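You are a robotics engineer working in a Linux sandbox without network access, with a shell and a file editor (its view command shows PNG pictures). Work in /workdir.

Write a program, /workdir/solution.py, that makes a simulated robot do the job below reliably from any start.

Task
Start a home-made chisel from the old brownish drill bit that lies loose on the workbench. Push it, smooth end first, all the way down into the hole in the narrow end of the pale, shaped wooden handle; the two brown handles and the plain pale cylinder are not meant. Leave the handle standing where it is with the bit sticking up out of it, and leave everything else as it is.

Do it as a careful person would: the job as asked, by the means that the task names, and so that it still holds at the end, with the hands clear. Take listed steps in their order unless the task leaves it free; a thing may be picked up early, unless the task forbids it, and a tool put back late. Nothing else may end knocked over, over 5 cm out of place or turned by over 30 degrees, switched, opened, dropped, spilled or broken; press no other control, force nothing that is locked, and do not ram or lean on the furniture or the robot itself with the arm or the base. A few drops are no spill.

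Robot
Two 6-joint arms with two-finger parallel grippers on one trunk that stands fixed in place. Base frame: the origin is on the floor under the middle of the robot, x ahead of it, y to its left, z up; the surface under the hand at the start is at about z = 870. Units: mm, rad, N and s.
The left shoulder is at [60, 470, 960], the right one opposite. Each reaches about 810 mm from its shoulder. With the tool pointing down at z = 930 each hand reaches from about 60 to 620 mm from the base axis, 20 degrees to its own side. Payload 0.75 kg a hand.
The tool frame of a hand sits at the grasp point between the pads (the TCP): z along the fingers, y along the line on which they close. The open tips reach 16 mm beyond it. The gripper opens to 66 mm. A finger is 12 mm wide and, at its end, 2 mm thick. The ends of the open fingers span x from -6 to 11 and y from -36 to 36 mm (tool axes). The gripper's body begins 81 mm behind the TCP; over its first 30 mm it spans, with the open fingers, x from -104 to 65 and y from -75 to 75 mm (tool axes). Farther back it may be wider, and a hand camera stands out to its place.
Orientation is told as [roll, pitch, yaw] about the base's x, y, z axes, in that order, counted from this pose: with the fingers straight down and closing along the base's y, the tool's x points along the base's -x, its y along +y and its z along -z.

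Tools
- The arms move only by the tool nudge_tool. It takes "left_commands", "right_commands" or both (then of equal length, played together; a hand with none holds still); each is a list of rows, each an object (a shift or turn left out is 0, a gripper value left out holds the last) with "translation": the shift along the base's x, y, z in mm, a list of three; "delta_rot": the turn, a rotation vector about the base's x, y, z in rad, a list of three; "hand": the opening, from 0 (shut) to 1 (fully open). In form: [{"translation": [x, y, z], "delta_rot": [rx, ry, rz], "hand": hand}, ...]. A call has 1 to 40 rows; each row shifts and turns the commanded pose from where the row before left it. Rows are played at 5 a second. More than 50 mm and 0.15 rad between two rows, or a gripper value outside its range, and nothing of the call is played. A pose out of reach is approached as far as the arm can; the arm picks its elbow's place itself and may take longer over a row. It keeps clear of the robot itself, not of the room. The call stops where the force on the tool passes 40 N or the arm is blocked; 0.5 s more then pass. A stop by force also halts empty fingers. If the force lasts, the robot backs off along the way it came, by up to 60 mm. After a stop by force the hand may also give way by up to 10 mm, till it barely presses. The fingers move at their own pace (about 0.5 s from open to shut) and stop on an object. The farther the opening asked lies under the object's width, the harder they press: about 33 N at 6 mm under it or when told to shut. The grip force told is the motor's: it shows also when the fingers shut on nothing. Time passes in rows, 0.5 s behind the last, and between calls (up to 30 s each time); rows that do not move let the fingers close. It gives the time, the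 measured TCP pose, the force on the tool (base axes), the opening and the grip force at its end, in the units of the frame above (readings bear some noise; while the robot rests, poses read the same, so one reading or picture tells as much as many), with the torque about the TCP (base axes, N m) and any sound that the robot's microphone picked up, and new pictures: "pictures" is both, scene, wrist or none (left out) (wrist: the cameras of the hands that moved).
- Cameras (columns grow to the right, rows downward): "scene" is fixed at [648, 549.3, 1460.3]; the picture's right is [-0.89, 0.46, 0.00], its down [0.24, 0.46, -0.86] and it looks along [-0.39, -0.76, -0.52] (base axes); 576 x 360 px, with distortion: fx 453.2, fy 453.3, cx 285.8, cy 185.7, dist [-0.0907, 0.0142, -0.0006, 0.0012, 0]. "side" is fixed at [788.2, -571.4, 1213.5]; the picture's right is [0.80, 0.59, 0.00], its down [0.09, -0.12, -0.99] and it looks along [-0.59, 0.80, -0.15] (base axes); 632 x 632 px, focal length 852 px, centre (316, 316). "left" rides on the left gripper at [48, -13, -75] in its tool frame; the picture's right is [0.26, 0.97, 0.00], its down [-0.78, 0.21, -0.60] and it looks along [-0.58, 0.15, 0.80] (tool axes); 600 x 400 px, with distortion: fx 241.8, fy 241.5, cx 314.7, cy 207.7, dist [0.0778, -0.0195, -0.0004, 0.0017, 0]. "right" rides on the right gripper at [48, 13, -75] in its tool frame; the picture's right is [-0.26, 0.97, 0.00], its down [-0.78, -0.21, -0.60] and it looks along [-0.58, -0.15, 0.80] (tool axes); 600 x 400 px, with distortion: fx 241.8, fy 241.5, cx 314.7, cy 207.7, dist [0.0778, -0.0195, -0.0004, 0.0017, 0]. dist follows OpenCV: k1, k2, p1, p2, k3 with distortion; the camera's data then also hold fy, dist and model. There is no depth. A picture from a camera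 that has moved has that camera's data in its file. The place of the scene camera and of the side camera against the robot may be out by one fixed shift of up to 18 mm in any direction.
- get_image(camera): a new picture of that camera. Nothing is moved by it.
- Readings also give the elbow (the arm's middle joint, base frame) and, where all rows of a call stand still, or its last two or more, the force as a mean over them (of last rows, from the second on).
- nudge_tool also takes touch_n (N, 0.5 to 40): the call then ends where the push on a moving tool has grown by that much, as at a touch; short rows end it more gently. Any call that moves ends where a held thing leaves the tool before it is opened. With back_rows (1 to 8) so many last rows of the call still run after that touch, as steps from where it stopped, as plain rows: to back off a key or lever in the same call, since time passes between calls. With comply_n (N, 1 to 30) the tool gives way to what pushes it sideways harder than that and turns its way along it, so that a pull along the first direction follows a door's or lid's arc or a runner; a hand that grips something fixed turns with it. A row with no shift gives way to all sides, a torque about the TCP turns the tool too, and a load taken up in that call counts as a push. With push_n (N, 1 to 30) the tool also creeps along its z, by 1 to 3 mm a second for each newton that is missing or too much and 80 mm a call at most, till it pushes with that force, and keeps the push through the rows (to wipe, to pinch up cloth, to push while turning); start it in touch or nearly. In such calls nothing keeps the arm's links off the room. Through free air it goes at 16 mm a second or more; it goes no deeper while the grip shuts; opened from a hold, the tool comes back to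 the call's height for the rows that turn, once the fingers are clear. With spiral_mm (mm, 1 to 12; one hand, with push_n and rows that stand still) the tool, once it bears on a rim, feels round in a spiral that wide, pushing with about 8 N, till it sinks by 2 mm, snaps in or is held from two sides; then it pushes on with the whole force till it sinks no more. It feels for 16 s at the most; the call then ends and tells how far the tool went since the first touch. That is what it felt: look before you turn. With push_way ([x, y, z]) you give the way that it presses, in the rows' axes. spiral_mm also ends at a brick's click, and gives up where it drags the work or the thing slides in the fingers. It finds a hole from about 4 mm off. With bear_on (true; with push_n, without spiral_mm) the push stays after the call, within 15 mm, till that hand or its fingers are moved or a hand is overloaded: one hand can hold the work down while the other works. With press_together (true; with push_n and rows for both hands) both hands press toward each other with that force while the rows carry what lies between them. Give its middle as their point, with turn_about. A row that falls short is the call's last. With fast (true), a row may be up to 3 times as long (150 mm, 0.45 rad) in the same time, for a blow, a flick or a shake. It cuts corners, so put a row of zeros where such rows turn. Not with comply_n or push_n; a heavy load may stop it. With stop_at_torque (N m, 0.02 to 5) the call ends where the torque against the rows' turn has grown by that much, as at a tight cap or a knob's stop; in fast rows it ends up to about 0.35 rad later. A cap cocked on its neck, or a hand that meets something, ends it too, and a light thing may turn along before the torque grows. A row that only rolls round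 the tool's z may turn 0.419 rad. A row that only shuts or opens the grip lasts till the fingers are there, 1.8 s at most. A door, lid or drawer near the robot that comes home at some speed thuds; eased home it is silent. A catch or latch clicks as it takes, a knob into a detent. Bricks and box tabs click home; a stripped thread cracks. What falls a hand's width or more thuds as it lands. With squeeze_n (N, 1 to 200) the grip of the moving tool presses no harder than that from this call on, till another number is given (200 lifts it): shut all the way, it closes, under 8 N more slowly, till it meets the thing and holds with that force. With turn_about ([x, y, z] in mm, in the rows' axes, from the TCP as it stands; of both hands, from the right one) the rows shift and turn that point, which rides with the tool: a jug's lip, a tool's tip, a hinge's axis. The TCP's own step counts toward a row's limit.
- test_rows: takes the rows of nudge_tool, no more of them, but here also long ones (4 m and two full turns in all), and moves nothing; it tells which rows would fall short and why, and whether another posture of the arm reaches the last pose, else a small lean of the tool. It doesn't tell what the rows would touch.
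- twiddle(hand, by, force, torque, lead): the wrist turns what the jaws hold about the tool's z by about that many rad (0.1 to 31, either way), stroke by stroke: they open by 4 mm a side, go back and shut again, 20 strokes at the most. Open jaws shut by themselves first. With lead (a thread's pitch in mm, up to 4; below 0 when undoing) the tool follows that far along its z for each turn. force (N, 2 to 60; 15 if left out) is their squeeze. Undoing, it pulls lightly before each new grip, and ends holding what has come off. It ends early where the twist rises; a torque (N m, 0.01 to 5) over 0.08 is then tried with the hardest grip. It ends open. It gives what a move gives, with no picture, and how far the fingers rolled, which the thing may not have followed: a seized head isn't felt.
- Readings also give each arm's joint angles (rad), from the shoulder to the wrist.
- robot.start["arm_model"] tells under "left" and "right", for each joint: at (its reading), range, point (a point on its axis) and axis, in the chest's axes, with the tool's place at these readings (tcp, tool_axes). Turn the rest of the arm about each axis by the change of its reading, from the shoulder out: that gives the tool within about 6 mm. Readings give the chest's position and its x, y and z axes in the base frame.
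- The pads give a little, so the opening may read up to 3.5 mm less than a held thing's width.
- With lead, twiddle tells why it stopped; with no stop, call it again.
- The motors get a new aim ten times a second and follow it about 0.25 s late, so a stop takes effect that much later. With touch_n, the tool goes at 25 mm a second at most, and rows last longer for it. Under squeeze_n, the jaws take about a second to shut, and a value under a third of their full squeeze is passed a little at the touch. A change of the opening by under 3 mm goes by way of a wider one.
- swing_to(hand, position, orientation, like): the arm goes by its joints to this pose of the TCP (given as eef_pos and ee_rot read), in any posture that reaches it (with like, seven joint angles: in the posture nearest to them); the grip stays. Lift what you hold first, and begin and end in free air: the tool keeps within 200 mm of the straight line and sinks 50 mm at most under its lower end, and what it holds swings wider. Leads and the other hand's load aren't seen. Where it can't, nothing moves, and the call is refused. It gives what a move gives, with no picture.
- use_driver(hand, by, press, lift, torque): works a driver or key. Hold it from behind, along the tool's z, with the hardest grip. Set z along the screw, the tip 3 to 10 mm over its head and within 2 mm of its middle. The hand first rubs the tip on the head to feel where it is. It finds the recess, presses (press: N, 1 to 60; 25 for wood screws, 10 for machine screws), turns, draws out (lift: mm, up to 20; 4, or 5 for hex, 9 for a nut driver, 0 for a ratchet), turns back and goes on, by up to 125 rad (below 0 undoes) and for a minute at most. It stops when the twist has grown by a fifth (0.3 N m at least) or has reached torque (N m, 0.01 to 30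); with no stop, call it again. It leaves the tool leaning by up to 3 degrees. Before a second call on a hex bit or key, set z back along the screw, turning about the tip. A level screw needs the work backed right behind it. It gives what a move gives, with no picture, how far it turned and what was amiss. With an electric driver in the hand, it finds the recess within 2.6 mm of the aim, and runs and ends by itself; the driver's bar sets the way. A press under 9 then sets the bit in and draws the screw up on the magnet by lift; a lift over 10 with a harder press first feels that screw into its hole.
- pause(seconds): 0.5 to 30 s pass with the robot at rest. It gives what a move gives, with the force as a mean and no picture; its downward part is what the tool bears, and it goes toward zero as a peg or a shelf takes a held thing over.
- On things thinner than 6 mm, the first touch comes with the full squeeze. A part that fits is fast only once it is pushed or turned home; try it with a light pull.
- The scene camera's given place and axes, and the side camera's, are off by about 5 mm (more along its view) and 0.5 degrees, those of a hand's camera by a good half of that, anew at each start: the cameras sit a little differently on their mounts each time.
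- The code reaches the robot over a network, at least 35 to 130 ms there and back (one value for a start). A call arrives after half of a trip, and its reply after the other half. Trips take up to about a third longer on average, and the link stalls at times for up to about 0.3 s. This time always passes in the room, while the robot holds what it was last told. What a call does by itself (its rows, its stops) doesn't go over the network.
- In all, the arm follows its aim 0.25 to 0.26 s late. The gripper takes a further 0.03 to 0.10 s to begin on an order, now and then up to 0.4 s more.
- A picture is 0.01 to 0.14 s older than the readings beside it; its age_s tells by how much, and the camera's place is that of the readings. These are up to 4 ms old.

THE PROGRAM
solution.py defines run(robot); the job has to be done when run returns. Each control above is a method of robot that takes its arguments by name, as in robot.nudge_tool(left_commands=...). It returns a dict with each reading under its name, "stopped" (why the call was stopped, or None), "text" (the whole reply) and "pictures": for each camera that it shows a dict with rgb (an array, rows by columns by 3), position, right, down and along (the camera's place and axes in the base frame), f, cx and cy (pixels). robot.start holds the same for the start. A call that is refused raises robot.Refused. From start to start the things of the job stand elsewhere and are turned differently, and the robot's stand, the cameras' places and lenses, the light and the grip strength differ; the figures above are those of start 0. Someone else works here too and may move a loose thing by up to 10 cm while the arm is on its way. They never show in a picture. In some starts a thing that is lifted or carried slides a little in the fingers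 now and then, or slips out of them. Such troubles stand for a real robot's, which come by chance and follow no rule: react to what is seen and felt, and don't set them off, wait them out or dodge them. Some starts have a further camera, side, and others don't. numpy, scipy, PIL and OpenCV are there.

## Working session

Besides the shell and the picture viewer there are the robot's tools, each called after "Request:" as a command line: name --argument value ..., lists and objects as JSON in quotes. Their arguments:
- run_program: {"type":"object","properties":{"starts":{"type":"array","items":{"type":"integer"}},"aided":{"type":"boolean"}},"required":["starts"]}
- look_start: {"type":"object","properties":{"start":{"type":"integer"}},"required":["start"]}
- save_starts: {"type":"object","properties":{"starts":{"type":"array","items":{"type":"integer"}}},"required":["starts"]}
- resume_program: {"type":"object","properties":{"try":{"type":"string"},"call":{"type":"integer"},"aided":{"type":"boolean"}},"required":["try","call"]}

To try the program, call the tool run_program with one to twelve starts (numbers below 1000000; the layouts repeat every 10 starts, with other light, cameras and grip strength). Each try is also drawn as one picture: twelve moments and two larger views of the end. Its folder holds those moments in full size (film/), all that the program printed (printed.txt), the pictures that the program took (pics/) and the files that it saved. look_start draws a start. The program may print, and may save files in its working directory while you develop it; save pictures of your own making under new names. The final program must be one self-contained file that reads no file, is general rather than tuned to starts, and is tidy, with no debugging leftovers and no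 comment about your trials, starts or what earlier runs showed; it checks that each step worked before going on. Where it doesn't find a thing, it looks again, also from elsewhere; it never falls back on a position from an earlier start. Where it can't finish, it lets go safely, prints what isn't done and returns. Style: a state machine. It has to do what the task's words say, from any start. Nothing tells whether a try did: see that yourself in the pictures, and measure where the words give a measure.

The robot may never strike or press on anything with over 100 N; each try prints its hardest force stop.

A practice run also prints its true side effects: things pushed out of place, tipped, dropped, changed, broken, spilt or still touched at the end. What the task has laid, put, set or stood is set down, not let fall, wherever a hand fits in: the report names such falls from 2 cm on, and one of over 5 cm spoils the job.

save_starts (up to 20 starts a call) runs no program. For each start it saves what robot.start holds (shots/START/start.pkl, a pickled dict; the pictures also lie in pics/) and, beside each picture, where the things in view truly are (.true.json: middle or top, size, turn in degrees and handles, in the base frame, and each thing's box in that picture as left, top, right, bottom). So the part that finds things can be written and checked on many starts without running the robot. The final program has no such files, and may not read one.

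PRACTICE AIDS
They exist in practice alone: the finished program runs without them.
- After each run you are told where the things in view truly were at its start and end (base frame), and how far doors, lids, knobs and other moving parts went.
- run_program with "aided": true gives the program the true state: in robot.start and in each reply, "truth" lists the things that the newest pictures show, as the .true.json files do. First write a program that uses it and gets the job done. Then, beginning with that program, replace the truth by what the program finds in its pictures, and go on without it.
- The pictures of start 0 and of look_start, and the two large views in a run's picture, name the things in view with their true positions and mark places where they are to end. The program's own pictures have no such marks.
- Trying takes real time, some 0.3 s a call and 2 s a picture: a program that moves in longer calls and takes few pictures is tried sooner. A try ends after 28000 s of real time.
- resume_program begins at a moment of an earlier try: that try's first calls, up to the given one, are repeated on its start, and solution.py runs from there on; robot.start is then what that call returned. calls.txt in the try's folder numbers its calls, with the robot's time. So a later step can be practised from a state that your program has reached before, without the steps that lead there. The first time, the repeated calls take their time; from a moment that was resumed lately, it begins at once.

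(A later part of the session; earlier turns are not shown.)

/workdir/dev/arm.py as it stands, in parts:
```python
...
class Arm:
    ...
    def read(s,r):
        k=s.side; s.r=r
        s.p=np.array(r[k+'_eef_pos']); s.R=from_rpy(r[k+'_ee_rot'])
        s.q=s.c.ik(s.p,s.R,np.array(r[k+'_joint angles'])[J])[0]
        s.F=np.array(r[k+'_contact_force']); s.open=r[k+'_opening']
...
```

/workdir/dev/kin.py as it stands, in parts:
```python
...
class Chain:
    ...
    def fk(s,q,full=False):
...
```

```bash
cd /workdir; cat runs/010_start0/printed.txt | tr -s ' '
```

```text
sync cmd [0 0 0 0 0 0] q [-0.2 0.2 1. -0.4 3. 1.5] lag [ 2 25 4 3 4 -3] tip [0. 0. 0.]
j4 cmd [0 0 0 0 3 0] q [-0.4 0.5 0.8 -0.7 2.9 1.8] lag [ 2 25 3 3 1 -3] tip [ 0.1 0. -0.1]
j4 cmd [0 0 0 0 6 0] q [-1.1 -0.6 3.1 -4.3 0.5 5.5] lag [ 1 24 6 -1 -4 1] tip [ 0.1 0.1 -0.2]
j4 cmd [0 0 0 0 9 0] q [-1.4 -0.5 2.7 10.4 1. -2.5] lag [ 1 24 5 14 -7 -7] tip [-0.1 0.6 -1.6]
j4 cmd [ 0 0 0 0 12 0] q [-0.9 0.1 0.8 10.8 5.7 -5.9] lag [ 1 25 3 14 -5 -11] tip [ 0.3 1.2 -0.9]
j4 cmd [ 0 0 0 0 15 0] q [-1.2 -0.4 1.4 9.5 4.6 -4.8] lag [ 1 24 4 13 -9 -10] tip [ 0.4 1.1 -0.8]
j4 cmd [ 0 0 0 0 18 0] q [-1. 0.9 -0.9 10.9 9.8 -8.1] lag [ 1 26 2 14 -7 -13] tip [ 1.1 1.9 -0.3]
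j4 cmd [ 0 0 0 0 21 0] q [-1.6 0.3 -0.2 9.4 8.4 -7. ] lag [ 1 25 2 13 -11 -12] tip [ 1.2 2. -0.2]
j4 cmd [ 0 0 0 0 24 0] q [-1.6 0.5 0.6 1.7 9.6 2.3] lag [ 1 25 3 5 -13 -3] tip [1.3 1.7 0.1]
j4 cmd [ 0 0 0 0 21 0] q [-1.2 1.2 -1. 7.5 11.2 -4.3] lag [ 1 26 2 11 -9 -9] tip [ 1.4 2. -0.1]
j4 cmd [ 0 0 0 0 18 0] q [-1.9 0.1 1.4 3.7 8.9 -0.6] lag [ 0 25 4 7 -8 -5] tip [ 1.4 2. -0.2]
j4 cmd [ 0 0 0 0 15 0] q [-1.8 0.7 0. 5.6 9.8 -2.6] lag [ 0 25 3 9 -4 -7] tip [ 1.5 2.1 -0.1]
j4 cmd [ 0 0 0 0 12 0] q [-1.7 0.6 1.1 1.4 11.7 2.3] lag [ 1 25 4 5 1 -3] tip [1.6 2.2 0. ]
j4 cmd [0 0 0 0 9 0] q [ -1.1 0.2 0.1 12.6 12.5 -11.1] lag [ 1 25 3 16 5 -16] tip [ 1.3 2.7 -0.3]
j4 cmd [0 0 0 0 6 0] q [ -1.2 -0.4 0. 14.1 6.9 -11.5] lag [ 1 24 3 18 2 -16] tip [ 0.7 1.8 -0.5]
j4 cmd [0 0 0 0 3 0] q [-1.8 -0.8 1.2 9.4 5. -5.4] lag [ 0 24 4 13 3 -10] tip [ 0.7 1.6 -0.4]
j4 cmd [0 0 0 0 0 0] q [-1.4 -0.4 0.1 12.8 5.9 -8.2] lag [ 1 24 3 16 7 -13] tip [ 0.7 1.6 -0.4]
j4 cmd [ 0 0 0 0 -3 0] q [-1.7 0.1 0.7 9. 2. -3.2] lag [ 1 25 3 13 6 -8] tip [ 0.4 0.7 -0.9]
j4 cmd [ 0 0 0 0 -6 0] q [-1.7 -0.2 1.2 9.2 0.9 -5.2] lag [ 0 24 4 13 8 -10] tip [ 0.3 0.8 -1. ]
j4 cmd [ 0 0 0 0 -9 0] q [-0.8 0.1 0.2 10.3 -2.5 -8.3] lag [ 1 25 3 14 8 -13] tip [-0.4 -0.2 -1.1]
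j4 cmd [ 0 0 0 0 -12 0] q [-0.8 0.1 0.2 10.3 -2.5 -8.3] lag [ 1 25 3 14 11 -13] tip [-0.4 -0.2 -1.1]
j4 cmd [ 0 0 0 0 -15 0] q [ -2. -0.2 0.8 5.8 -11.4 -4.4] lag [ 0 24 3 9 5 -9] tip [-0.7 -1.3 -1.2]
j4 cmd [ 0 0 0 0 -18 0] q [ -1.9 -1.2 2.6 0.3 -17.8 9.9] lag [ 0 23 5 4 1 5] tip [-1.9 -3.1 -1.2]
j4 cmd [ 0 0 0 0 -21 0] q [ -1.9 -1.1 2.9 0.2 -17.8 10.1] lag [ 0 24 5 4 4 5] tip [-1.9 -3.1 -1.4]
j4 cmd [ 0 0 0 0 -24 0] q [ -1.7 0.2 1.8 -1.6 -21.4 7.8] lag [ 1 25 4 2 4 3] tip [-2.1 -3.9 -1.9]
j0 cmd [ 1 0 0 0 -24 0] q [ -1.2 1. 0.4 0.9 -20.3 5.2] lag [ 0 26 3 4 5 0] tip [-2.1 -3.9 -1.9]
j0 cmd [ 2 0 0 0 -24 0] q [ -1.3 1. 1. 0.3 -20.5 -0.2] lag [-1 26 4 4 5 -5] tip [-2. -3.5 -2.2]
j0 cmd [ 3 0 0 0 -24 0] q [ -0.5 1.3 0.2 1.6 -19.9 -1.5] lag [-1 26 3 5 5 -6] tip [-2.3 -3.8 -2.1]
j0 cmd [ 4 0 0 0 -24 0] q [ -0.3 0.2 2.2 -1. -21.4 1.1] lag [-2 25 5 3 4 -4] tip [-2.7 -4. -2.1]
j0 cmd [ 5 0 0 0 -24 0] q [ 1. -0.3 2. 5.5 -23.1 -6.1] lag [ -2 24 5 9 2 -11] tip [-3.6 -4.6 -2.5]
j0 cmd [ 6 0 0 0 -24 0] q [ 1.8 -0.4 1.2 9.6 -26. -8.3] lag [ -2 24 4 13 -1 -13] tip [-4.5 -5.5 -2.6]
j0 cmd [ 7 0 0 0 -24 0] q [ 2.3 0.2 0.5 8.3 -25.2 -1.5] lag [-3 25 3 12 0 -6] tip [-4.7 -6.1 -2.5]
j0 cmd [ 8 0 0 0 -24 0] q [ 3.2 0.3 0.5 8.7 -24.3 -1.9] lag [-3 25 3 12 1 -7] tip [-5.1 -6.4 -2.6]
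j0 cmd [ 7 0 0 0 -24 0] q [ 2.5 0.1 0.9 6.9 -26.8 -0.4] lag [-2 25 3 11 -2 -5] tip [-5. -6.5 -2.6]
j0 cmd [ 6 0 0 0 -24 0] q [ 2.8 0.3 1. 5.4 -26.3 1.6] lag [-1 25 4 9 -1 -3] tip [-5.1 -6.6 -2.6]
j0 cmd [ 5 0 0 0 -24 0] q [ 2.8 0.3 1.1 5.7 -26.4 1.2] lag [ 0 25 4 9 -1 -4] tip [-5.1 -6.6 -2.7]
j0 cmd [ 4 0 0 0 -24 0] q [ 2.9 0.6 0.4 6.5 -26.4 0.3] lag [ 1 25 3 10 -1 -5] tip [-5.1 -6.7 -2.7]
j0 cmd [ 3 0 0 0 -24 0] q [ 2.9 0.7 0.4 4.7 -27.1 2.4] lag [ 2 25 3 8 -2 -3] tip [-5.2 -7. -2.6]
j0 cmd [ 2 0 0 0 -24 0] q [ 1.5 0.7 0.1 8.1 -29.1 0.2] lag [ 2 25 3 12 -4 -5] tip [-4.8 -6.6 -2.9]
j0 cmd [ 1 0 0 0 -24 0] q [ 0.6 0.4 1.7 -3.2 -24.1 9.1] lag [ 2 25 4 0 1 4] tip [-3.6 -5.5 -2. ]
j0 cmd [ 0 0 0 0 -24 0] q [ 0.6 0.3 1.7 3.4 -24.1 1.9] lag [ 3 25 4 7 1 -3] tip [-3.6 -5.1 -2.7]
j0 cmd [ -1 0 0 0 -24 0] q [ -2.2 0.3 1. 2.3 -26.8 2.8] lag [ 1 25 4 6 -2 -2] tip [-2.4 -4.3 -2.4]
j0 cmd [ -2 0 0 0 -24 0] q [ -3. -0.2 1.9 0.1 -29.5 4.8] lag [ 1 24 4 4 -4 0] tip [-2.3 -4.3 -2.4]
j0 cmd [ -3 0 0 0 -24 0] q [ -3.9 -0.4 3.5 1.4 -27.5 3.2] lag [ 1 24 6 5 -2 -2] tip [-1.8 -3.3 -3. ]
j0 cmd [ -4 0 0 0 -24 0] q [ -4. -0.6 3.3 7.9 -26.5 -2.6] lag [ 2 24 6 11 -1 -8] tip [-1.7 -2.8 -3.3]
j0 cmd [ -5 0 0 0 -24 0] q [ -4.2 -0.4 2.9 8.1 -26.7 -2.9] lag [ 3 24 5 12 -1 -8] tip [-1.6 -2.8 -3.3]
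j0 cmd [ -6 0 0 0 -24 0] q [ -3.6 0.2 2.6 7.4 -23.9 -2.7] lag [ 5 25 5 11 1 -8] tip [-1.5 -2.6 -3.4]
j0 cmd [ -7 0 0 0 -24 0] q [ -6.3 -0.9 4.4 7.6 -24.7 -2.2] lag [ 3 24 7 11 1 -7] tip [-0.4 -1.2 -3.5]
j0 cmd [ -8 0 0 0 -24 0] q [ -8. 0.3 0.9 11.1 -25.9 -6.3] lag [ 2 25 3 15 -1 -11] tip [ 0.6 -0.8 -3.1]
j2 cmd [ -8 0 -4 0 -24 0] q [ -8.5 -0.6 3.4 -5.4 -25.9 8.2] lag [ 2 24 10 -2 -1 3] tip [ 1. -1. -2.]
j2 cmd [ -8 0 -8 0 -24 0] q [ -8.6 -0.9 3.9 -5.5 -26. 11.5] lag [ 2 24 14 -2 -1 7] tip [ 0.9 -1.1 -2. ]
j2 cmd [ -8 0 -12 0 -24 0] q [ -8.7 -1. 3.8 -0.7 -25.8 6.4] lag [ 2 24 18 3 -1 2] tip [ 0.9 -0.8 -2.4]
j2 cmd [ -8 0 -16 0 -24 0] q [ -9.6 -0.5 -0.5 -6.4 -27. 12.3] lag [ 1 24 18 -3 -2 7] tip [ 1.6 -1.3 -0.2]
j2 cmd [ -8 0 -20 0 -24 0] q [ -9.6 -0.4 -1.7 -3. -26.4 8.9] lag [ 1 24 21 1 -1 4] tip [ 1.7 -1.2 0. ]
j2 cmd [ -8 0 -24 0 -24 0] q [ -9.4 -1.7 -5.6 -3.9 -26. 10.7] lag [ 1 23 21 0 -1 6] tip [ 1.9 -1.6 3. ]
j2 cmd [ -8 0 -20 0 -24 0] q [ -9.7 -0.1 -9.2 -8. -27.8 13.7] lag [ 0 25 13 -4 -3 9] tip [ 2.2 -2.3 3.9]
j2 cmd [ -8 0 -16 0 -24 0] q [ -9.8 -0.2 -9.4 -2.3 -27.7 5.2] lag [ 0 24 9 1 -3 0] tip [ 2.3 -1.8 3.5]
j2 cmd [ -8 0 -12 0 -24 0] q [ -9.5 0. -9.1 -5.1 -27. 9.6] lag [ 1 25 5 -2 -2 5] tip [ 2.2 -2.1 3.5]
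j2 cmd [ -8 0 -8 0 -24 0] q [ -9.9 -1.9 -0.7 -20.7 -27. 27.7] lag [ 0 23 10 -17 -2 23] tip [ 1.9 -1.9 2.4]
j2 cmd [ -8 0 -4 0 -24 0] q [-10.3 -1.2 -1.6 7.7 -27.7 -0.1] lag [ 0 23 5 11 -3 -5] tip [ 1.7 -0.5 -0.5]
j2 cmd [ -8 0 0 0 -24 0] q [-10.1 -0.6 -2.7 8.1 -26.5 0.6] lag [ 0 24 0 12 -1 -4] tip [ 1.8 -0.6 -0.4]
j2 cmd [ -8 0 4 0 -24 0] q [-10.1 -1.1 8. -11.8 -25.5 14.2] lag [ 0 24 7 -8 0 9] tip [ 1.6 0. -3.2]
j2 cmd [ -8 0 8 0 -24 0] q [-10.1 -1.2 16.2 -25.6 -26.4 30.4] lag [ 0 23 11 -22 -1 26] tip [ 1. -0.2 -5.8]
j1 cmd [ -8 -5 8 0 -24 0] q [-10.2 -0.9 16.4 -14. -25.5 15.8] lag [ 0 29 11 -10 0 11] tip [ 1.1 0.9 -7.2]
j1 cmd [ -8 -10 8 0 -24 0] q [-10.4 -1.6 17.2 -8. -26.7 11.6] lag [ 0 33 12 -4 -2 7] tip [ 0.8 1.1 -7.8]
j1 cmd [ -8 -15 8 0 -24 0] q [-10.3 -1.3 16.8 -13.6 -25.7 17.6] lag [ 0 38 11 -10 0 13] tip [ 1. 0.8 -7.2]
j1 cmd [ -8 -20 8 0 -24 0] q [-10.7 -2. 16.5 0.2 -27.3 5.8] lag [-1 43 11 4 -2 1] tip [ 0.8 1.4 -8. ]
j1 cmd [ -8 -25 8 0 -24 0] q [-10.4 -1.7 15.7 6.1 -25.8 -2.3] lag [ 0 48 10 10 -1 -7] tip [ 0.8 1.9 -8.3]
j1 cmd [ -8 -30 8 0 -24 0] q [-10.1 -2.4 15.9 1.7 -24.8 3.7] lag [ 0 52 10 5 0 -1] tip [ 0.8 1.6 -7.4]
j1 cmd [ -8 -35 8 0 -24 0] q [-10.1 -3. 14.2 5.6 -25.4 -1. ] lag [ 0 57 9 9 0 -6] tip [ 0.8 1.6 -6.6]
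j1 cmd [ -8 -40 8 0 -24 0] q [-10.3 -7.1 13. -7.4 -25.4 10.1] lag [ 0 58 8 -4 0 5] tip [ 1. 1.3 -1.8]
j1 cmd [ -8 -35 8 0 -24 0] q [-11. -7.9 14.1 -13.9 -27.2 15.2] lag [ -1 52 9 -10 -2 10] tip [ 1.2 1.2 -1.2]
j1 cmd [ -8 -30 8 0 -24 0] q [-11.1 -8.4 14.3 -12.7 -27.5 13.8] lag [-1 46 9 -9 -2 9] tip [ 1.2 1.3 -1.1]
j1 cmd [ -8 -25 8 0 -24 0] q [-10.8 -8.2 13.2 -5.6 -26.2 7.6] lag [-1 41 8 -2 -1 3] tip [ 1.1 1.6 -1.3]
j1 cmd [ -8 -20 8 0 -24 0] q [-10.6 -9.3 13.5 -13.9 -25.7 18.5] lag [ 0 35 8 -10 0 14] tip [1. 1.1 0.1]
j1 cmd [ -8 -15 8 0 -24 0] q [-10.6 -9.1 14.3 -6.1 -25.9 8.5] lag [ 0 31 9 -3 -1 4] tip [ 0.9 1.7 -1.1]
j1 cmd [ -8 -10 8 0 -24 0] q [-11.2 -10.8 16.2 2.5 -27. -0.2] lag [-1 24 11 6 -2 -5] tip [ 0.7 2.5 -1.8]
j1 cmd [ -8 -5 8 0 -24 0] q [-10.8 -9.9 14.9 -11. -26.4 15.4] lag [-1 20 9 -7 -1 10] tip [ 0.9 1.4 -0.4]
j1 cmd [ -8 0 8 0 -24 0] q [-10.7 -9.5 14.6 -6.9 -25.9 13.3] lag [-1 15 9 -3 -1 8] tip [ 0.8 1.5 -0.9]
j1 cmd [ -8 5 8 0 -24 0] q [-11.5 -10.5 16. -7.2 -27.9 8.5] lag [-1 9 11 -4 -3 4] tip [ 1. 2.1 -1.1]
j1 cmd [ -8 10 8 0 -24 0] q [-11.8 -8. 16.6 -21.8 -28.8 23.5] lag [ -2 7 11 -18 -4 19] tip [ 1.3 1.1 -1.7]
j5 cmd [ -8 10 8 0 -24 4] q [-11.3 -6.3 14.9 -0.1 -23.5 9.7] lag [-1 8 9 3 2 1] tip [ 1.3 2.2 -3.9]
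j5 cmd [ -8 10 8 0 -24 8] q [-11.3 -6.2 15.1 0.3 -23.6 10.5] lag [-1 8 10 4 2 -2] tip [ 1.3 2.1 -4.1]
j5 cmd [ -8 10 8 0 -24 12] q [-11.6 -6.3 15.1 1.1 -25. 10.5] lag [-1 8 10 5 0 -6] tip [ 1.2 2. -4.2]
j5 cmd [ -8 10 8 0 -24 16] q [-11.3 -5.1 14.1 4.3 -24.2 14.5] lag [-1 10 9 8 1 -6] tip [ 1. 1.5 -4.8]
j5 cmd [ -8 10 8 0 -24 20] q [-11.5 -5.1 14.4 2.6 -25.2 20.9] lag [-1 10 9 6 0 -4] tip [ 0.8 1. -4.8]
j5 cmd [ -8 10 8 0 -24 24] q [-11.1 -4.4 13.2 3.6 -23.9 20.1] lag [-1 10 8 7 1 -9] tip [ 0.8 0.9 -4.8]
j5 cmd [ -8 10 8 0 -24 20] q [-10.7 -3.9 12.8 4.7 -22.6 19. ] lag [-1 11 7 8 3 -6] tip [ 0.8 0.9 -5. ]
j5 cmd [ -8 10 8 0 -24 16] q [-11.1 -3.6 12.6 3.5 -23.9 20.2] lag [-1 11 7 7 1 -1] tip [ 0.9 0.8 -5. ]
j5 cmd [ -8 10 8 0 -24 12] q [-11.1 -3.5 13. 1.7 -23.6 17.6] lag [-1 11 8 5 2 1] tip [ 1.1 1.1 -5.1]
j5 cmd [ -8 10 8 0 -24 8] q [-10.5 -3.7 12.8 7.7 -22.8 7.9] lag [ 0 11 7 11 2 -5] tip [ 0.9 1.5 -5.5]
j5 cmd [ -8 10 8 0 -24 4] q [-10.3 -3. 11.7 10.9 -22. 2.2] lag [ 0 12 6 14 3 -7] tip [ 1. 1.7 -5.7]
j5 cmd [ -8 10 8 0 -24 0] q [-10.5 -3.2 11.8 7.7 -23. -4.1] lag [ 0 11 6 11 2 -9] tip [ 1.4 2.2 -5.4]
j5 cmd [ -8 10 8 0 -24 -4] q [-11. -3.4 11.8 4.6 -25.1 -1.6] lag [-1 11 6 8 0 -2] tip [ 1.5 1.9 -5.1]
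j5 cmd [ -8 10 8 0 -24 -8] q [-10.7 -2.7 11.8 4.2 -23.6 -5.6] lag [ 0 12 6 8 2 -3] tip [ 1.7 2.3 -5.4]
j5 cmd [ -8 10 8 0 -24 -12] q [-10. -2. 10.3 10.2 -21.7 -12.4] lag [ 0 13 5 14 3 -5] tip [ 1.6 2.4 -5.7]
j5 cmd [ -8 10 8 0 -24 -16] q [-11.1 -2.6 11.4 15.8 -24.7 -23.8] lag [ -1 12 6 19 0 -13] tip [ 1.8 3.3 -6.5]
j5 cmd [ -8 10 8 0 -24 -20] q [-10.3 -2.4 10.1 -2.3 -27.4 -12.9] lag [ 0 12 5 1 -2 2] tip [ 1.7 1.8 -4.4]
j5 cmd [ -8 10 8 0 -24 -24] q [-10.2 -1.9 10.2 -5.2 -26.9 -10.4] lag [ 0 13 5 -2 -2 9] tip [ 1.8 1.7 -4.5]
j3 cmd [ -8 10 8 4 -24 -24] q [-10.8 -2.2 11.6 -12. -28.5 -6.7] lag [ -1 12 6 -12 -3 12] tip [ 2. 1.7 -4.4]
j3 cmd [ -8 10 8 8 -24 -24] q [-10.8 -1.9 12.6 12.2 -24.9 -25.6] lag [-1 13 7 8 0 -6] tip [ 1.8 3.4 -7.2]
j3 cmd [ -8 10 8 12 -24 -24] q [-10.6 -2. 13.7 10. -24.4 -20.7] lag [ 0 13 8 2 1 -2] tip [ 1.7 3.2 -7.4]
j3 cmd [ -8 10 8 16 -24 -24] q [-10.8 -1.7 13.3 12.6 -25. -21.6] lag [-1 13 8 0 0 -3] tip [ 1.6 3.2 -7.7]
j3 cmd [ -8 10 8 20 -24 -24] q [-10.6 -2. 13.6 14.8 -25.2 -22.1] lag [ 0 13 8 -2 0 -3] tip [ 1.4 3.1 -8. ]
j3 cmd [ -8 10 8 24 -24 -24] q [-10.2 -1.9 13.3 18.1 -24.2 -14.5] lag [ 0 13 8 -2 1 5] tip [ 0.9 2.4 -8.2]
j3 cmd [ -8 10 8 20 -24 -24] q [-10.7 -1.8 14.3 15. -25.3 -16. ] lag [ 0 13 9 -1 0 3] tip [ 1.1 2.7 -8.5]
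j3 cmd [ -8 10 8 16 -24 -24] q [-10.7 -0.8 14.3 12.8 -26. -13.6] lag [ 0 14 9 0 -1 6] tip [ 1.1 2.4 -9. ]
j3 cmd [ -8 10 8 12 -24 -24] q [-10.8 -0.6 13.9 2.9 -25.6 -9.6] lag [-1 14 8 -6 0 10] tip [ 1.6 2.4 -7.9]
j3 cmd [ -8 10 8 8 -24 -24] q [-10.1 0.4 13. 3.9 -22.9 -10.7] lag [ 0 15 8 -1 2 8] tip [ 1.7 2.4 -8.1]
j3 cmd [ -8 10 8 4 -24 -24] q [-10.2 0.1 13.5 13.1 -24.4 -26.4] lag [ 0 15 8 13 1 -7] tip [ 1.6 3.2 -9.2]
j3 cmd [ -8 10 8 0 -24 -24] q [-10.5 -0.5 13.2 16.1 -26.1 -36.4] lag [ 0 14 8 20 -1 -17] tip [ 1.7 3.7 -9. ]
j3 cmd [ -8 10 8 -4 -24 -24] q [-10.2 0.4 11.5 15. -24.6 -35.6] lag [ 0 15 6 23 1 -17] tip [ 1.9 3.6 -8.6]
j3 cmd [ -8 10 8 -8 -24 -24] q [-10.3 0.1 12.1 14.1 -25.6 -35.9] lag [ 0 15 7 26 0 -17] tip [ 1.9 3.5 -8.6]
j3 cmd [ -8 10 8 -12 -24 -24] q [-10.3 0.5 10.8 -3. -24.1 -24.7] lag [ 0 15 5 13 1 -6] tip [ 2.6 3.1 -6.5]
j3 cmd [ -8 10 8 -16 -24 -24] q [-10.7 -0.1 12.3 -11.8 -25.2 -19.5] lag [ 0 15 7 8 0 0] tip [ 2.8 3.1 -6. ]
j3 cmd [ -8 10 8 -20 -24 -24] q [-10. 1.5 10.6 -20.3 -23.2 -18.7] lag [ 0 16 5 3 2 0] tip [ 3.3 2.9 -5.3]
j3 cmd [ -8 10 8 -24 -24 -24] q [-10. 1.7 11. -20.5 -23.1 -17.2] lag [ 0 16 6 7 2 2] tip [ 3.2 2.8 -5.6]
```

```bash
cd /workdir/dev; cat > ../solution.py <<'EOF'
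def run(robot):
    r=robot.nudge_tool(left_commands=[{'hand':0.09}]*4,right_commands=[{'hand':0.09}]*4,pictures='wrist')
    print(r['left_opening'],r['right_opening'])
EOF
python3 - <<'EOF'
from kin import *
d=pickle.load(open('../shots/0/start.pkl','rb'))
for side in('left','right'):
    c=Chain(d,side); p,R,pts,ax=c.fk(np.zeros(6),True); print(p,R,pts,ax,c.range,sep='\n')
for s in range(10):
    d=pickle.load(open(f'../shots/{s}/start.pkl','rb')); print(s,d['chest position'],np.round(d['chest axes'],3).tolist(),d['left_eef_pos'],d['right_eef_pos'],list(d['pictures']))
EOF
```

```text
[ 119.65  469.79 1759.66]
[[ 1.  0. -0.]
 [-0.  1.  0.]
 [ 0. -0.  1.]]
[[  60.1   469.8   912.  ]
 [  60.1   469.8   960.  ]
 [ 119.68  469.82 1260.04]
 [ 119.58  469.79 1459.94]
 [ 119.67  469.77 1559.95]
 [ 119.66  469.85 1664.66]]
[[ 0.  0. -1.]
 [-0.  1.  0.]
 [-0.  1. -0.]
 [ 0. -0. -1.]
 [ 0.  1. -0.]
 [ 0. -0. -1.]]
[[-3.05  3.05]
 [-1.82  1.22]
 [ 0.03  3.11]
 [-3.05  3.05]
 [-1.83  2.2 ]
 [-3.05  3.05]]
[ 119.65 -470.16 1759.74]
[[ 1. -0. -0.]
 [ 0.  1.  0.]
 [ 0. -0.  1.]]
[[  60.1  -470.2   911.9 ]
 [  60.1  -470.2   960.  ]
 [ 119.67 -470.13 1260.03]
 [ 119.71 -470.16 1459.96]
 [ 119.72 -470.13 1560.02]
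 [ 119.75 -470.2  1664.73]]
[[ 0.  0.  1.]
 [-0.  1.  0.]
 [-0.  1. -0.]
 [ 0. -0.  1.]
 [-0.  1. -0.]
 [-0.  0.  1.]]
[[-3.05  3.05]
 [-1.82  1.22]
 [ 0.03  3.11]
 [-3.05  3.05]
 [-1.83  2.2 ]
 [-3.05  3.05]]
0 [0.1, -0.2, 960.0] [[1.0, 0.0, 0.0], [0.0, 1.0, 0.0], [0.0, 0.0, 1.0]] [270.9, 105.3, 1155.5] [266.4, -115.4, 1155.1] ['scene', 'right', 'left', 'side']
1 [-0.0, 0.1, 960.1] [[1.0, -0.0, 0.0], [0.0, 1.0, 0.0], [0.0, 0.0, 1.0]] [301.3, 187.4, 1155.7] [271.1, -102.8, 1155.6] ['scene', 'right', 'left', 'side']
2 [-0.0, 0.1, 960.0] [[1.0, -0.0, 0.0], [0.0, 1.0, 0.0], [0.0, 0.0, 1.0]] [270.1, 106.9, 1155.3] [302.5, -184.4, 1156.0] ['scene', 'right', 'left', 'side']
3 [0.1, 0.1, 959.9] [[1.0, -0.0, 0.0], [0.0, 1.0, 0.0], [0.0, 0.0, 1.0]] [257.3, 134.7, 1155.9] [281.0, -74.3, 1157.1] ['scene', 'right', 'left', 'side']
4 [0.0, -0.1, 960.0] [[1.0, 0.0, 0.0], [0.0, 1.0, 0.0], [0.0, 0.0, 1.0]] [264.8, 118.6, 1155.5] [278.1, -84.3, 1155.2] ['scene', 'right', 'left', 'side']
5 [-0.2, 0.1, 960.2] [[1.0, 0.0, 0.0], [0.0, 1.0, 0.0], [0.0, 0.0, 1.0]] [309.2, 174.4, 1156.0] [263.6, -121.9, 1155.3] ['scene', 'right', 'left', 'side']
6 [-0.0, 0.0, 960.0] [[1.0, 0.0, 0.0], [0.0, 1.0, 0.0], [0.0, 0.0, 1.0]] [283.8, 71.4, 1154.7] [297.7, -191.8, 1156.3] ['scene', 'right', 'left', 'side']
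7 [-0.0, -0.0, 960.0] [[1.0, 0.0, 0.0], [0.0, 1.0, 0.0], [0.0, 0.0, 1.0]] [275.6, 92.2, 1155.0] [269.3, -107.7, 1154.6] ['scene', 'right', 'left', 'side']
8 [-0.1, 0.1, 959.9] [[1.0, 0.0, 0.0], [0.0, 1.0, 0.0], [0.0, 0.0, 1.0]] [262.5, 124.6, 1155.0] [274.8, -93.6, 1155.5] ['scene', 'right', 'left', 'side']
9 [-0.1, -0.2, 960.1] [[1.0, 0.0, 0.0], [0.0, 1.0, 0.0], [0.0, 0.0, 1.0]] [261.1, 126.0, 1155.2] [300.3, -469.8, 1158.6] ['scene', 'right', 'left', 'side']
```

Request:
run_program --starts '[0,1,2,3,4,5,6,7]' --aided true

```text
start 0: the program ran to its end; ended at 2 s after 1 calls; force stops 0; side effects: none; picture: runs/011_start0/film.png
truly, at the start (base frame, mm): old drill bit middle [371.0, 70.0, 874.0], turned -27.0 degrees; ash chisel handle bore top [555.0, -50.0, 970.0], turned -90.0 degrees; cherry chisel handle middle [560.0, -130.0, 940.0], turned -90.0 degrees; walnut chisel handle middle [560.0, 30.0, 940.0], turned -90.0 degrees; ash chisel handle middle [555.0, -50.0, 940.0], turned -90.0 degrees; brass ferrule middle [545.0, 120.0, 877.0], turned -90.0 degrees; copper ferrule middle [540.0, 170.0, 877.0], turned -90.0 degrees; right eye shield middle [670.0, 115.0, 1099.0], turned to -0.0 degrees (shut 0.0, open 70.0); boring jig thumbscrew middle [581.0, -310.0, 1004.0], turned to 0.0 degrees (shut 0.0, open 900.0); thick drill bit middle [565.0, 288.0, 939.0], turned 124.0 degrees; medium drill bit middle [565.0, 330.0, 936.0], turned 93.0 degrees; boring jig shoe middle [637.0, -310.0, 1004.0], slid to 0.0 (shut 0.0, open 5.0)
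truly, at the end (base frame, mm): old drill bit middle [371.0, 70.0, 874.0], turned -27.0 degrees; ash chisel handle bore top [555.0, -50.0, 970.0], turned -90.0 degrees; cherry chisel handle middle [560.0, -130.0, 940.0], turned -90.0 degrees; walnut chisel handle middle [560.0, 30.0, 940.0], turned -90.0 degrees; ash chisel handle middle [555.0, -50.0, 940.0], turned -90.0 degrees; brass ferrule middle [545.0, 120.0, 877.0], turned -90.0 degrees; copper ferrule middle [540.0, 170.0, 877.0], turned -90.0 degrees; right eye shield middle [670.0, 115.0, 1099.0], turned to -0.0 degrees (shut 0.0, open 70.0); boring jig thumbscrew middle [581.0, -310.0, 1004.0], turned to 0.0 degrees (shut 0.0, open 900.0); thick drill bit middle [565.0, 288.0, 939.0], turned 124.0 degrees; medium drill bit middle [565.0, 330.0, 936.0], turned 93.0 degrees; boring jig shoe middle [637.0, -310.0, 1004.0], slid to 0.0 (shut 0.0, open 5.0)
truly, parts that move: right eye shield turns from 0 (shut) to 70 (open) degrees: -0 at the start, -0 to -0 on the way, -0 at the end; boring jig thumbscrew turns from 0 (shut) to 900 (open) degrees: 0 at the start, 0 to 0 on the way, 0 at the end; boring jig shoe slides from 0 (shut) to 5 (open) mm: 0 at the start, 0 to 0 on the way, 0 at the end
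5.4 6.1

start 1: the program ran to its end; ended at 2 s after 1 calls; force stops 0; side effects: none; picture: runs/011_start1/film.png
truly, at the start (base frame, mm): old drill bit middle [465.0, 138.0, 874.0], turned 65.0 degrees; ash chisel handle bore top [555.0, -50.0, 970.0], turned -90.0 degrees; thick drill bit middle [565.0, 288.0, 939.0], turned 124.0 degrees; cherry chisel handle middle [560.0, -130.0, 940.0], turned -90.0 degrees; copper ferrule middle [540.0, 170.0, 877.0], turned -90.0 degrees; ash chisel handle middle [555.0, -50.0, 940.0], turned -90.0 degrees; medium drill bit middle [565.0, 330.0, 936.0], turned 93.0 degrees; brass ferrule middle [545.0, 120.0, 877.0], turned -90.0 degrees; walnut chisel handle middle [560.0, 30.0, 940.0], turned -90.0 degrees; right eye shield middle [671.0, 115.0, 1099.0], turned to -0.0 degrees (shut 0.0, open 70.0); thin drill bit middle [565.0, 372.0, 927.0], turned -84.0 degrees; boring jig thumbscrew middle [581.0, -310.0, 1004.0], turned to 0.0 degrees (shut 0.0, open 900.0); drill bit block middle [565.0, 330.0, 888.0], turned -90.0 degrees; left eye shield middle [671.0, 385.0, 1099.0], turned to -0.0 degrees (shut 0.0, open 70.0); boring jig shoe middle [636.0, -310.0, 1004.0], slid to 0.0 (shut 0.0, open 5.0)
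truly, at the end (base frame, mm): old drill bit middle [465.0, 138.0, 874.0], turned 65.0 degrees; ash chisel handle bore top [555.0, -50.0, 970.0], turned -90.0 degrees; thick drill bit middle [565.0, 288.0, 939.0], turned 124.0 degrees; cherry chisel handle middle [560.0, -130.0, 940.0], turned -90.0 degrees; copper ferrule middle [540.0, 170.0, 877.0], turned -90.0 degrees; ash chisel handle middle [555.0, -50.0, 940.0], turned -90.0 degrees; medium drill bit middle [565.0, 330.0, 936.0], turned 93.0 degrees; brass ferrule middle [545.0, 120.0, 877.0], turned -90.0 degrees; walnut chisel handle middle [560.0, 30.0, 940.0], turned -90.0 degrees; right eye shield middle [671.0, 115.0, 1099.0], turned to -0.0 degrees (shut 0.0, open 70.0); thin drill bit middle [565.0, 372.0, 927.0], turned -84.0 degrees; boring jig thumbscrew middle [581.0, -310.0, 1004.0], turned to 0.0 degrees (shut 0.0, open 900.0); drill bit block middle [565.0, 330.0, 888.0], turned -90.0 degrees; left eye shield middle [671.0, 385.0, 1099.0], turned to -0.0 degrees (shut 0.0, open 70.0); boring jig shoe middle [636.0, -310.0, 1004.0], slid to 0.0 (shut 0.0, open 5.0)
truly, parts that move: right eye shield turns from 0 (shut) to 70 (open) degrees: -0 at the start, -0 to -0 on the way, -0 at the end; boring jig thumbscrew turns from 0 (shut) to 900 (open) degrees: 0 at the start, 0 to 0 on the way, 0 at the end; left eye shield turns from 0 (shut) to 70 (open) degrees: -0 at the start, -0 to -0 on the way, -0 at the end; boring jig shoe slides from 0 (shut) to 5 (open) mm: 0 at the start, 0 to 0 on the way, 0 at the end
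5.9 6.0

start 2: the program ran to its end; ended at 2 s after 1 calls; force stops 0; side effects: none; picture: runs/011_start2/film.png
truly, at the start (base frame, mm): old drill bit middle [312.0, -44.0, 874.0], turned -21.0 degrees; ash chisel handle bore top [505.0, -50.0, 970.0], turned -90.0 degrees; cherry chisel handle middle [510.0, -130.0, 940.0], turned -90.0 degrees; boring jig thumbscrew middle [531.0, -310.0, 1004.0], turned to 0.0 degrees (shut 0.0, open 900.0); ash chisel handle middle [505.0, -50.0, 940.0], turned -90.0 degrees; walnut chisel handle middle [510.0, 30.0, 940.0], turned -90.0 degrees; boring jig shoe middle [586.0, -310.0, 1004.0], slid to 0.0 (shut 0.0, open 5.0); right eye shield middle [621.0, 115.0, 1099.0], turned to -0.0 degrees (shut 0.0, open 70.0); brass ferrule middle [495.0, 120.0, 877.0], turned -90.0 degrees; copper ferrule middle [490.0, 170.0, 877.0], turned -90.0 degrees; drill press chuck middle [610.0, -310.0, 1293.0], turned to 0.0 degrees (shut 0.0, open 360.0); thick drill bit middle [515.0, 288.0, 939.0], turned 124.0 degrees; medium drill bit middle [515.0, 330.0, 936.0], turned 93.0 degrees; spare handle blank middle [620.0, -50.0, 940.0], turned -90.0 degrees; drill press quill middle [610.0, -310.0, 1398.0], slid to -0.0 (shut 0.0, open 86.0); drill bit block middle [515.0, 330.0, 888.0], turned -90.0 degrees
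truly, at the end (base frame, mm): old drill bit middle [312.0, -44.0, 874.0], turned -21.0 degrees; ash chisel handle bore top [505.0, -50.0, 970.0], turned -90.0 degrees; cherry chisel handle middle [510.0, -130.0, 940.0], turned -90.0 degrees; ash chisel handle middle [505.0, -50.0, 940.0], turned -90.0 degrees; walnut chisel handle middle [510.0, 30.0, 940.0], turned -90.0 degrees; boring jig shoe middle [586.0, -310.0, 1004.0], slid to 0.0 (shut 0.0, open 5.0); right eye shield middle [621.0, 115.0, 1099.0], turned to -0.0 degrees (shut 0.0, open 70.0); brass ferrule middle [495.0, 120.0, 877.0], turned -90.0 degrees; drill press chuck middle [610.0, -310.0, 1293.0], turned to 0.0 degrees (shut 0.0, open 360.0); copper ferrule middle [490.0, 170.0, 877.0], turned -90.0 degrees; thick drill bit middle [515.0, 288.0, 939.0], turned 124.0 degrees; medium drill bit middle [515.0, 330.0, 936.0], turned 93.0 degrees; spare handle blank middle [620.0, -50.0, 940.0], turned -90.0 degrees; drill press quill middle [610.0, -310.0, 1398.0], slid to -0.0 (shut 0.0, open 86.0); drill bit block middle [515.0, 330.0, 888.0], turned -90.0 degrees; thin drill bit middle [515.0, 372.0, 927.0], turned -84.0 degrees
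truly, parts that move: boring jig thumbscrew turns from 0 (shut) to 900 (open) degrees: 0 at the start, 0 to 0 on the way, 0 at the end; boring jig shoe slides from 0 (shut) to 5 (open) mm: 0 at the start, 0 to 0 on the way, 0 at the end; right eye shield turns from 0 (shut) to 70 (open) degrees: -0 at the start, -0 to -0 on the way, -0 at the end; drill press chuck turns from 0 (shut) to 360 (open) degrees: 0 at the start, 0 to 0 on the way, 0 at the end; drill press quill slides from 0 (shut) to 86 (open) mm: -0 at the start, -0 to -0 on the way, -0 at the end
6.2 6.4

start 3: the program ran to its end; ended at 2 s after 1 calls; force stops 0; side effects: none; picture: runs/011_start3/film.png
truly, at the start (base frame, mm): old drill bit middle [371.0, 87.0, 874.0], turned 47.0 degrees; ash chisel handle bore top [555.0, -50.0, 970.0], turned -90.0 degrees; cherry chisel handle middle [560.0, -130.0, 940.0], turned -90.0 degrees; ash chisel handle middle [555.0, -50.0, 940.0], turned -90.0 degrees; walnut chisel handle middle [560.0, 30.0, 940.0], turned -90.0 degrees; copper ferrule middle [540.0, 170.0, 877.0], turned -90.0 degrees; brass ferrule middle [545.0, 120.0, 877.0], turned -90.0 degrees; thick drill bit middle [565.0, 288.0, 939.0], turned 124.0 degrees; boring jig thumbscrew middle [581.0, -310.0, 1004.0], turned to 0.0 degrees (shut 0.0, open 900.0); right eye shield middle [671.0, 115.0, 1099.0], turned to -0.0 degrees (shut 0.0, open 70.0); medium drill bit middle [565.0, 330.0, 936.0], turned 93.0 degrees; thin drill bit middle [565.0, 372.0, 927.0], turned -84.0 degrees; spare handle blank middle [670.0, -50.0, 940.0], turned -90.0 degrees
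truly, at the end (base frame, mm): old drill bit middle [371.0, 87.0, 874.0], turned 47.0 degrees; ash chisel handle bore top [555.0, -50.0, 970.0], turned -90.0 degrees; cherry chisel handle middle [560.0, -130.0, 940.0], turned -90.0 degrees; ash chisel handle middle [555.0, -50.0, 940.0], turned -90.0 degrees; walnut chisel handle middle [560.0, 30.0, 940.0], turned -90.0 degrees; copper ferrule middle [540.0, 170.0, 877.0], turned -90.0 degrees; brass ferrule middle [545.0, 120.0, 877.0], turned -90.0 degrees; thick drill bit middle [565.0, 288.0, 939.0], turned 124.0 degrees; boring jig thumbscrew middle [581.0, -310.0, 1004.0], turned to 0.0 degrees (shut 0.0, open 900.0); right eye shield middle [671.0, 115.0, 1099.0], turned to -0.0 degrees (shut 0.0, open 70.0); medium drill bit middle [565.0, 330.0, 936.0], turned 93.0 degrees; spare handle blank middle [670.0, -50.0, 940.0], turned -90.0 degrees; thin drill bit middle [565.0, 372.0, 927.0], turned -84.0 degrees
truly, parts that move: boring jig thumbscrew turns from 0 (shut) to 900 (open) degrees: 0 at the start, 0 to 0 on the way, 0 at the end; right eye shield turns from 0 (shut) to 70 (open) degrees: -0 at the start, -0 to -0 on the way, -0 at the end
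6.5 6.2

start 4: the program ran to its end; ended at 2 s after 1 calls; force stops 0; side effects: none; picture: runs/011_start4/film.png
truly, at the start (base frame, mm): old drill bit middle [359.0, 91.0, 874.0], turned 118.0 degrees; ash chisel handle bore top [555.0, 0.0, 970.0], turned -90.0 degrees; cherry chisel handle middle [560.0, -80.0, 940.0], turned -90.0 degrees; ash chisel handle middle [555.0, 0.0, 940.0], turned -90.0 degrees; walnut chisel handle middle [560.0, 80.0, 940.0], turned -90.0 degrees; boring jig thumbscrew middle [581.0, -260.0, 1004.0], turned to 0.0 degrees (shut 0.0, open 900.0); brass ferrule middle [545.0, 170.0, 877.0], turned -90.0 degrees; copper ferrule middle [540.0, 220.0, 877.0], turned -90.0 degrees; right eye shield middle [670.0, 165.0, 1099.0], turned to -0.0 degrees (shut 0.0, open 70.0); thick drill bit middle [565.0, 338.0, 939.0], turned 124.0 degrees; boring jig shoe middle [637.0, -260.0, 1004.0], slid to 0.0 (shut 0.0, open 5.0); medium drill bit middle [565.0, 380.0, 936.0], turned 93.0 degrees
truly, at the end (base frame, mm): old drill bit middle [359.0, 91.0, 874.0], turned 118.0 degrees; ash chisel handle bore top [555.0, 0.0, 970.0], turned -90.0 degrees; cherry chisel handle middle [560.0, -80.0, 940.0], turned -90.0 degrees; ash chisel handle middle [555.0, 0.0, 940.0], turned -90.0 degrees; walnut chisel handle middle [560.0, 80.0, 940.0], turned -90.0 degrees; boring jig thumbscrew middle [581.0, -260.0, 1004.0], turned to 0.0 degrees (shut 0.0, open 900.0); brass ferrule middle [545.0, 170.0, 877.0], turned -90.0 degrees; copper ferrule middle [540.0, 220.0, 877.0], turned -90.0 degrees; right eye shield middle [670.0, 165.0, 1099.0], turned to -0.0 degrees (shut 0.0, open 70.0); thick drill bit middle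 [565.0, 338.0, 939.0], turned 124.0 degrees; boring jig shoe middle [637.0, -260.0, 1004.0], slid to 0.0 (shut 0.0, open 5.0); medium drill bit middle [565.0, 380.0, 936.0], turned 93.0 degrees
truly, parts that move: boring jig thumbscrew turns from 0 (shut) to 900 (open) degrees: 0 at the start, 0 to 0 on the way, 0 at the end; right eye shield turns from 0 (shut) to 70 (open) degrees: -0 at the start, -0 to -0 on the way, -0 at the end; boring jig shoe slides from 0 (shut) to 5 (open) mm: 0 at the start, 0 to 0 on the way, 0 at the end
6.1 6.0

start 5: the program ran to its end; ended at 2 s after 1 calls; force stops 0; side effects: none; picture: runs/011_start5/film.png
truly, at the start (base frame, mm): old drill bit middle [392.0, 68.0, 874.0], turned 78.0 degrees; ash chisel handle bore top [555.0, -50.0, 970.0], turned -90.0 degrees; thick drill bit middle [565.0, 288.0, 939.0], turned 124.0 degrees; copper ferrule middle [540.0, 170.0, 877.0], turned -90.0 degrees; cherry chisel handle middle [560.0, -130.0, 940.0], turned -90.0 degrees; medium drill bit middle [565.0, 330.0, 936.0], turned 93.0 degrees; brass ferrule middle [545.0, 120.0, 877.0], turned -90.0 degrees; walnut chisel handle middle [560.0, 30.0, 940.0], turned -90.0 degrees; right eye shield middle [670.0, 115.0, 1099.0], turned to -0.0 degrees (shut 0.0, open 70.0); ash chisel handle middle [555.0, -50.0, 940.0], turned -90.0 degrees; thin drill bit middle [565.0, 372.0, 927.0], turned -84.0 degrees; boring jig thumbscrew middle [581.0, -310.0, 1004.0], turned to 0.0 degrees (shut 0.0, open 900.0); drill bit block middle [565.0, 330.0, 888.0], turned -90.0 degrees; left eye shield middle [670.0, 385.0, 1099.0], turned to -0.0 degrees (shut 0.0, open 70.0); boring jig shoe middle [637.0,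 -310.0, 1004.0], slid to 0.0 (shut 0.0, open 5.0); grinder switch middle [676.0, 250.0, 908.0], turned to -15.0 degrees (shut -15.0, open 15.0)
truly, at the end (base frame, mm): old drill bit middle [392.0, 68.0, 874.0], turned 78.0 degrees; ash chisel handle bore top [555.0, -50.0, 970.0], turned -90.0 degrees; thick drill bit middle [565.0, 288.0, 939.0], turned 124.0 degrees; copper ferrule middle [540.0, 170.0, 877.0], turned -90.0 degrees; cherry chisel handle middle [560.0, -130.0, 940.0], turned -90.0 degrees; medium drill bit middle [565.0, 330.0, 936.0], turned 93.0 degrees; brass ferrule middle [545.0, 120.0, 877.0], turned -90.0 degrees; walnut chisel handle middle [560.0, 30.0, 940.0], turned -90.0 degrees; right eye shield middle [670.0, 115.0, 1099.0], turned to -0.0 degrees (shut 0.0, open 70.0); ash chisel handle middle [555.0, -50.0, 940.0], turned -90.0 degrees; thin drill bit middle [565.0, 372.0, 927.0], turned -84.0 degrees; boring jig thumbscrew middle [581.0, -310.0, 1004.0], turned to 0.0 degrees (shut 0.0, open 900.0); drill bit block middle [565.0, 330.0, 888.0], turned -90.0 degrees; left eye shield middle [670.0, 385.0, 1099.0], turned to -0.0 degrees (shut 0.0, open 70.0); boring jig shoe middle [637.0, -310.0, 1004.0], slid to 0.0 (shut 0.0, open 5.0); grinder switch middle [676.0, 250.0, 908.0], turned to -15.0 degrees (shut -15.0, open 15.0)
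truly, parts that move: right eye shield turns from 0 (shut) to 70 (open) degrees: -0 at the start, -0 to -0 on the way, -0 at the end; boring jig thumbscrew turns from 0 (shut) to 900 (open) degrees: 0 at the start, 0 to 0 on the way, 0 at the end; left eye shield turns from 0 (shut) to 70 (open) degrees: -0 at the start, -0 to -0 on the way, -0 at the end; boring jig shoe slides from 0 (shut) to 5 (open) mm: 0 at the start, 0 to 0 on the way, 0 at the end; grinder switch turns from -15 (shut) to 15 (open) degrees: -15 at the start, -15 to -15 on the way, -15 at the end
5.5 5.3

start 6: the program ran to its end; ended at 2 s after 1 calls; force stops 0; side effects: none; picture: runs/011_start6/film.png
truly, at the start (base frame, mm): old drill bit middle [501.0, -57.0, 874.0], turned 102.0 degrees; ash chisel handle bore top [605.0, -50.0, 970.0], turned -90.0 degrees; cherry chisel handle middle [610.0, -130.0, 940.0], turned -90.0 degrees; boring jig thumbscrew middle [631.0, -310.0, 1004.0], turned to 0.0 degrees (shut 0.0, open 900.0); walnut chisel handle middle [610.0, 30.0, 940.0], turned -90.0 degrees; ash chisel handle middle [605.0, -50.0, 940.0], turned -90.0 degrees; brass ferrule middle [595.0, 120.0, 877.0], turned -90.0 degrees; copper ferrule middle [590.0, 170.0, 877.0], turned -90.0 degrees; boring jig shoe middle [686.0, -310.0, 1004.0], slid to 0.0 (shut 0.0, open 5.0); right eye shield middle [720.0, 115.0, 1099.0], turned to -0.0 degrees (shut 0.0, open 70.0); thick drill bit middle [615.0, 288.0, 939.0], turned 124.0 degrees
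truly, at the end (base frame, mm): old drill bit middle [501.0, -57.0, 874.0], turned 102.0 degrees; ash chisel handle bore top [605.0, -50.0, 970.0], turned -90.0 degrees; cherry chisel handle middle [610.0, -130.0, 940.0], turned -90.0 degrees; boring jig thumbscrew middle [631.0, -310.0, 1004.0], turned to 0.0 degrees (shut 0.0, open 900.0); walnut chisel handle middle [610.0, 30.0, 940.0], turned -90.0 degrees; ash chisel handle middle [605.0, -50.0, 940.0], turned -90.0 degrees; brass ferrule middle [595.0, 120.0, 877.0], turned -90.0 degrees; copper ferrule middle [590.0, 170.0, 877.0], turned -90.0 degrees; boring jig shoe middle [686.0, -310.0, 1004.0], slid to 0.0 (shut 0.0, open 5.0); right eye shield middle [720.0, 115.0, 1099.0], turned to -0.0 degrees (shut 0.0, open 70.0); thick drill bit middle [615.0, 288.0, 939.0], turned 124.0 degrees
truly, parts that move: boring jig thumbscrew turns from 0 (shut) to 900 (open) degrees: 0 at the start, 0 to 0 on the way, 0 at the end; boring jig shoe slides from 0 (shut) to 5 (open) mm: 0 at the start, 0 to 0 on the way, 0 at the end; right eye shield turns from 0 (shut) to 70 (open) degrees: -0 at the start, -0 to -0 on the way, -0 at the end
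6.3 6.6

start 7: the program ran to its end; ended at 2 s after 1 calls; force stops 0; side effects: none; picture: runs/011_start7/film.png
truly, at the start (base frame, mm): old drill bit middle [360.0, 6.0, 874.0], turned 24.0 degrees; ash chisel handle bore top [605.0, -50.0, 970.0], turned -90.0 degrees; cherry chisel handle middle [610.0, -130.0, 940.0], turned -90.0 degrees; walnut chisel handle middle [610.0, 30.0, 940.0], turned -90.0 degrees; ash chisel handle middle [605.0, -50.0, 940.0], turned -90.0 degrees; brass ferrule middle [595.0, 120.0, 877.0], turned -90.0 degrees; copper ferrule middle [590.0, 170.0, 877.0], turned -90.0 degrees; boring jig thumbscrew middle [631.0, -310.0, 1004.0], turned to 0.0 degrees (shut 0.0, open 900.0); thick drill bit middle [615.0, 288.0, 939.0], turned 124.0 degrees; right eye shield middle [720.0, 115.0, 1099.0], turned to -0.0 degrees (shut 0.0, open 70.0)
truly, at the end (base frame, mm): old drill bit middle [360.0, 6.0, 874.0], turned 24.0 degrees; ash chisel handle bore top [605.0, -50.0, 970.0], turned -90.0 degrees; cherry chisel handle middle [610.0, -130.0, 940.0], turned -90.0 degrees; ash chisel handle middle [605.0, -50.0, 940.0], turned -90.0 degrees; walnut chisel handle middle [610.0, 30.0, 940.0], turned -90.0 degrees; brass ferrule middle [595.0, 120.0, 877.0], turned -90.0 degrees; copper ferrule middle [590.0, 170.0, 877.0], turned -90.0 degrees; boring jig thumbscrew middle [631.0, -310.0, 1004.0], turned to 0.0 degrees (shut 0.0, open 900.0); thick drill bit middle [615.0, 288.0, 939.0], turned 124.0 degrees
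truly, parts that move: boring jig thumbscrew turns from 0 (shut) to 900 (open) degrees: 0 at the start, 0 to 0 on the way, 0 at the end; right eye shield turns from 0 (shut) to 70 (open) degrees: -0 at the start, -0 to -0 on the way, -0 at the end
5.8 5.5
```

```bash
cd /workdir/dev; ls ../runs/011_start0/pics | tail -4; cat > tm.py <<'EOF'
from kin import *
exec(open('bitfind.py').read())
import glob
ims=[]
for s in range(8):
    for side in ('left','right'):
        f=sorted(glob.glob(f'../runs/011_start{s}/pics/*_{side}.png'))[-1]; j=json.load(open(f[:-3]+'json'))
        if s==0: print(list(j))
        im=cv2.imread(f)
        ims.append(im[130:400,225:375])
cv2.imwrite('../view/a.png',np.vstack([np.hstack(ims[0::2]),np.hstack(ims[1::2])]))
EOF
python3 tm.py
```

```text
001_left.json
001_left.png
001_right.json
001_right.png
['position', 'right', 'down', 'along', 'f', 'cx', 'cy', 'fy', 'dist', 'model', 'age_s']
['position', 'right', 'down', 'along', 'f', 'cx', 'cy', 'fy', 'dist', 'model', 'age_s']
```

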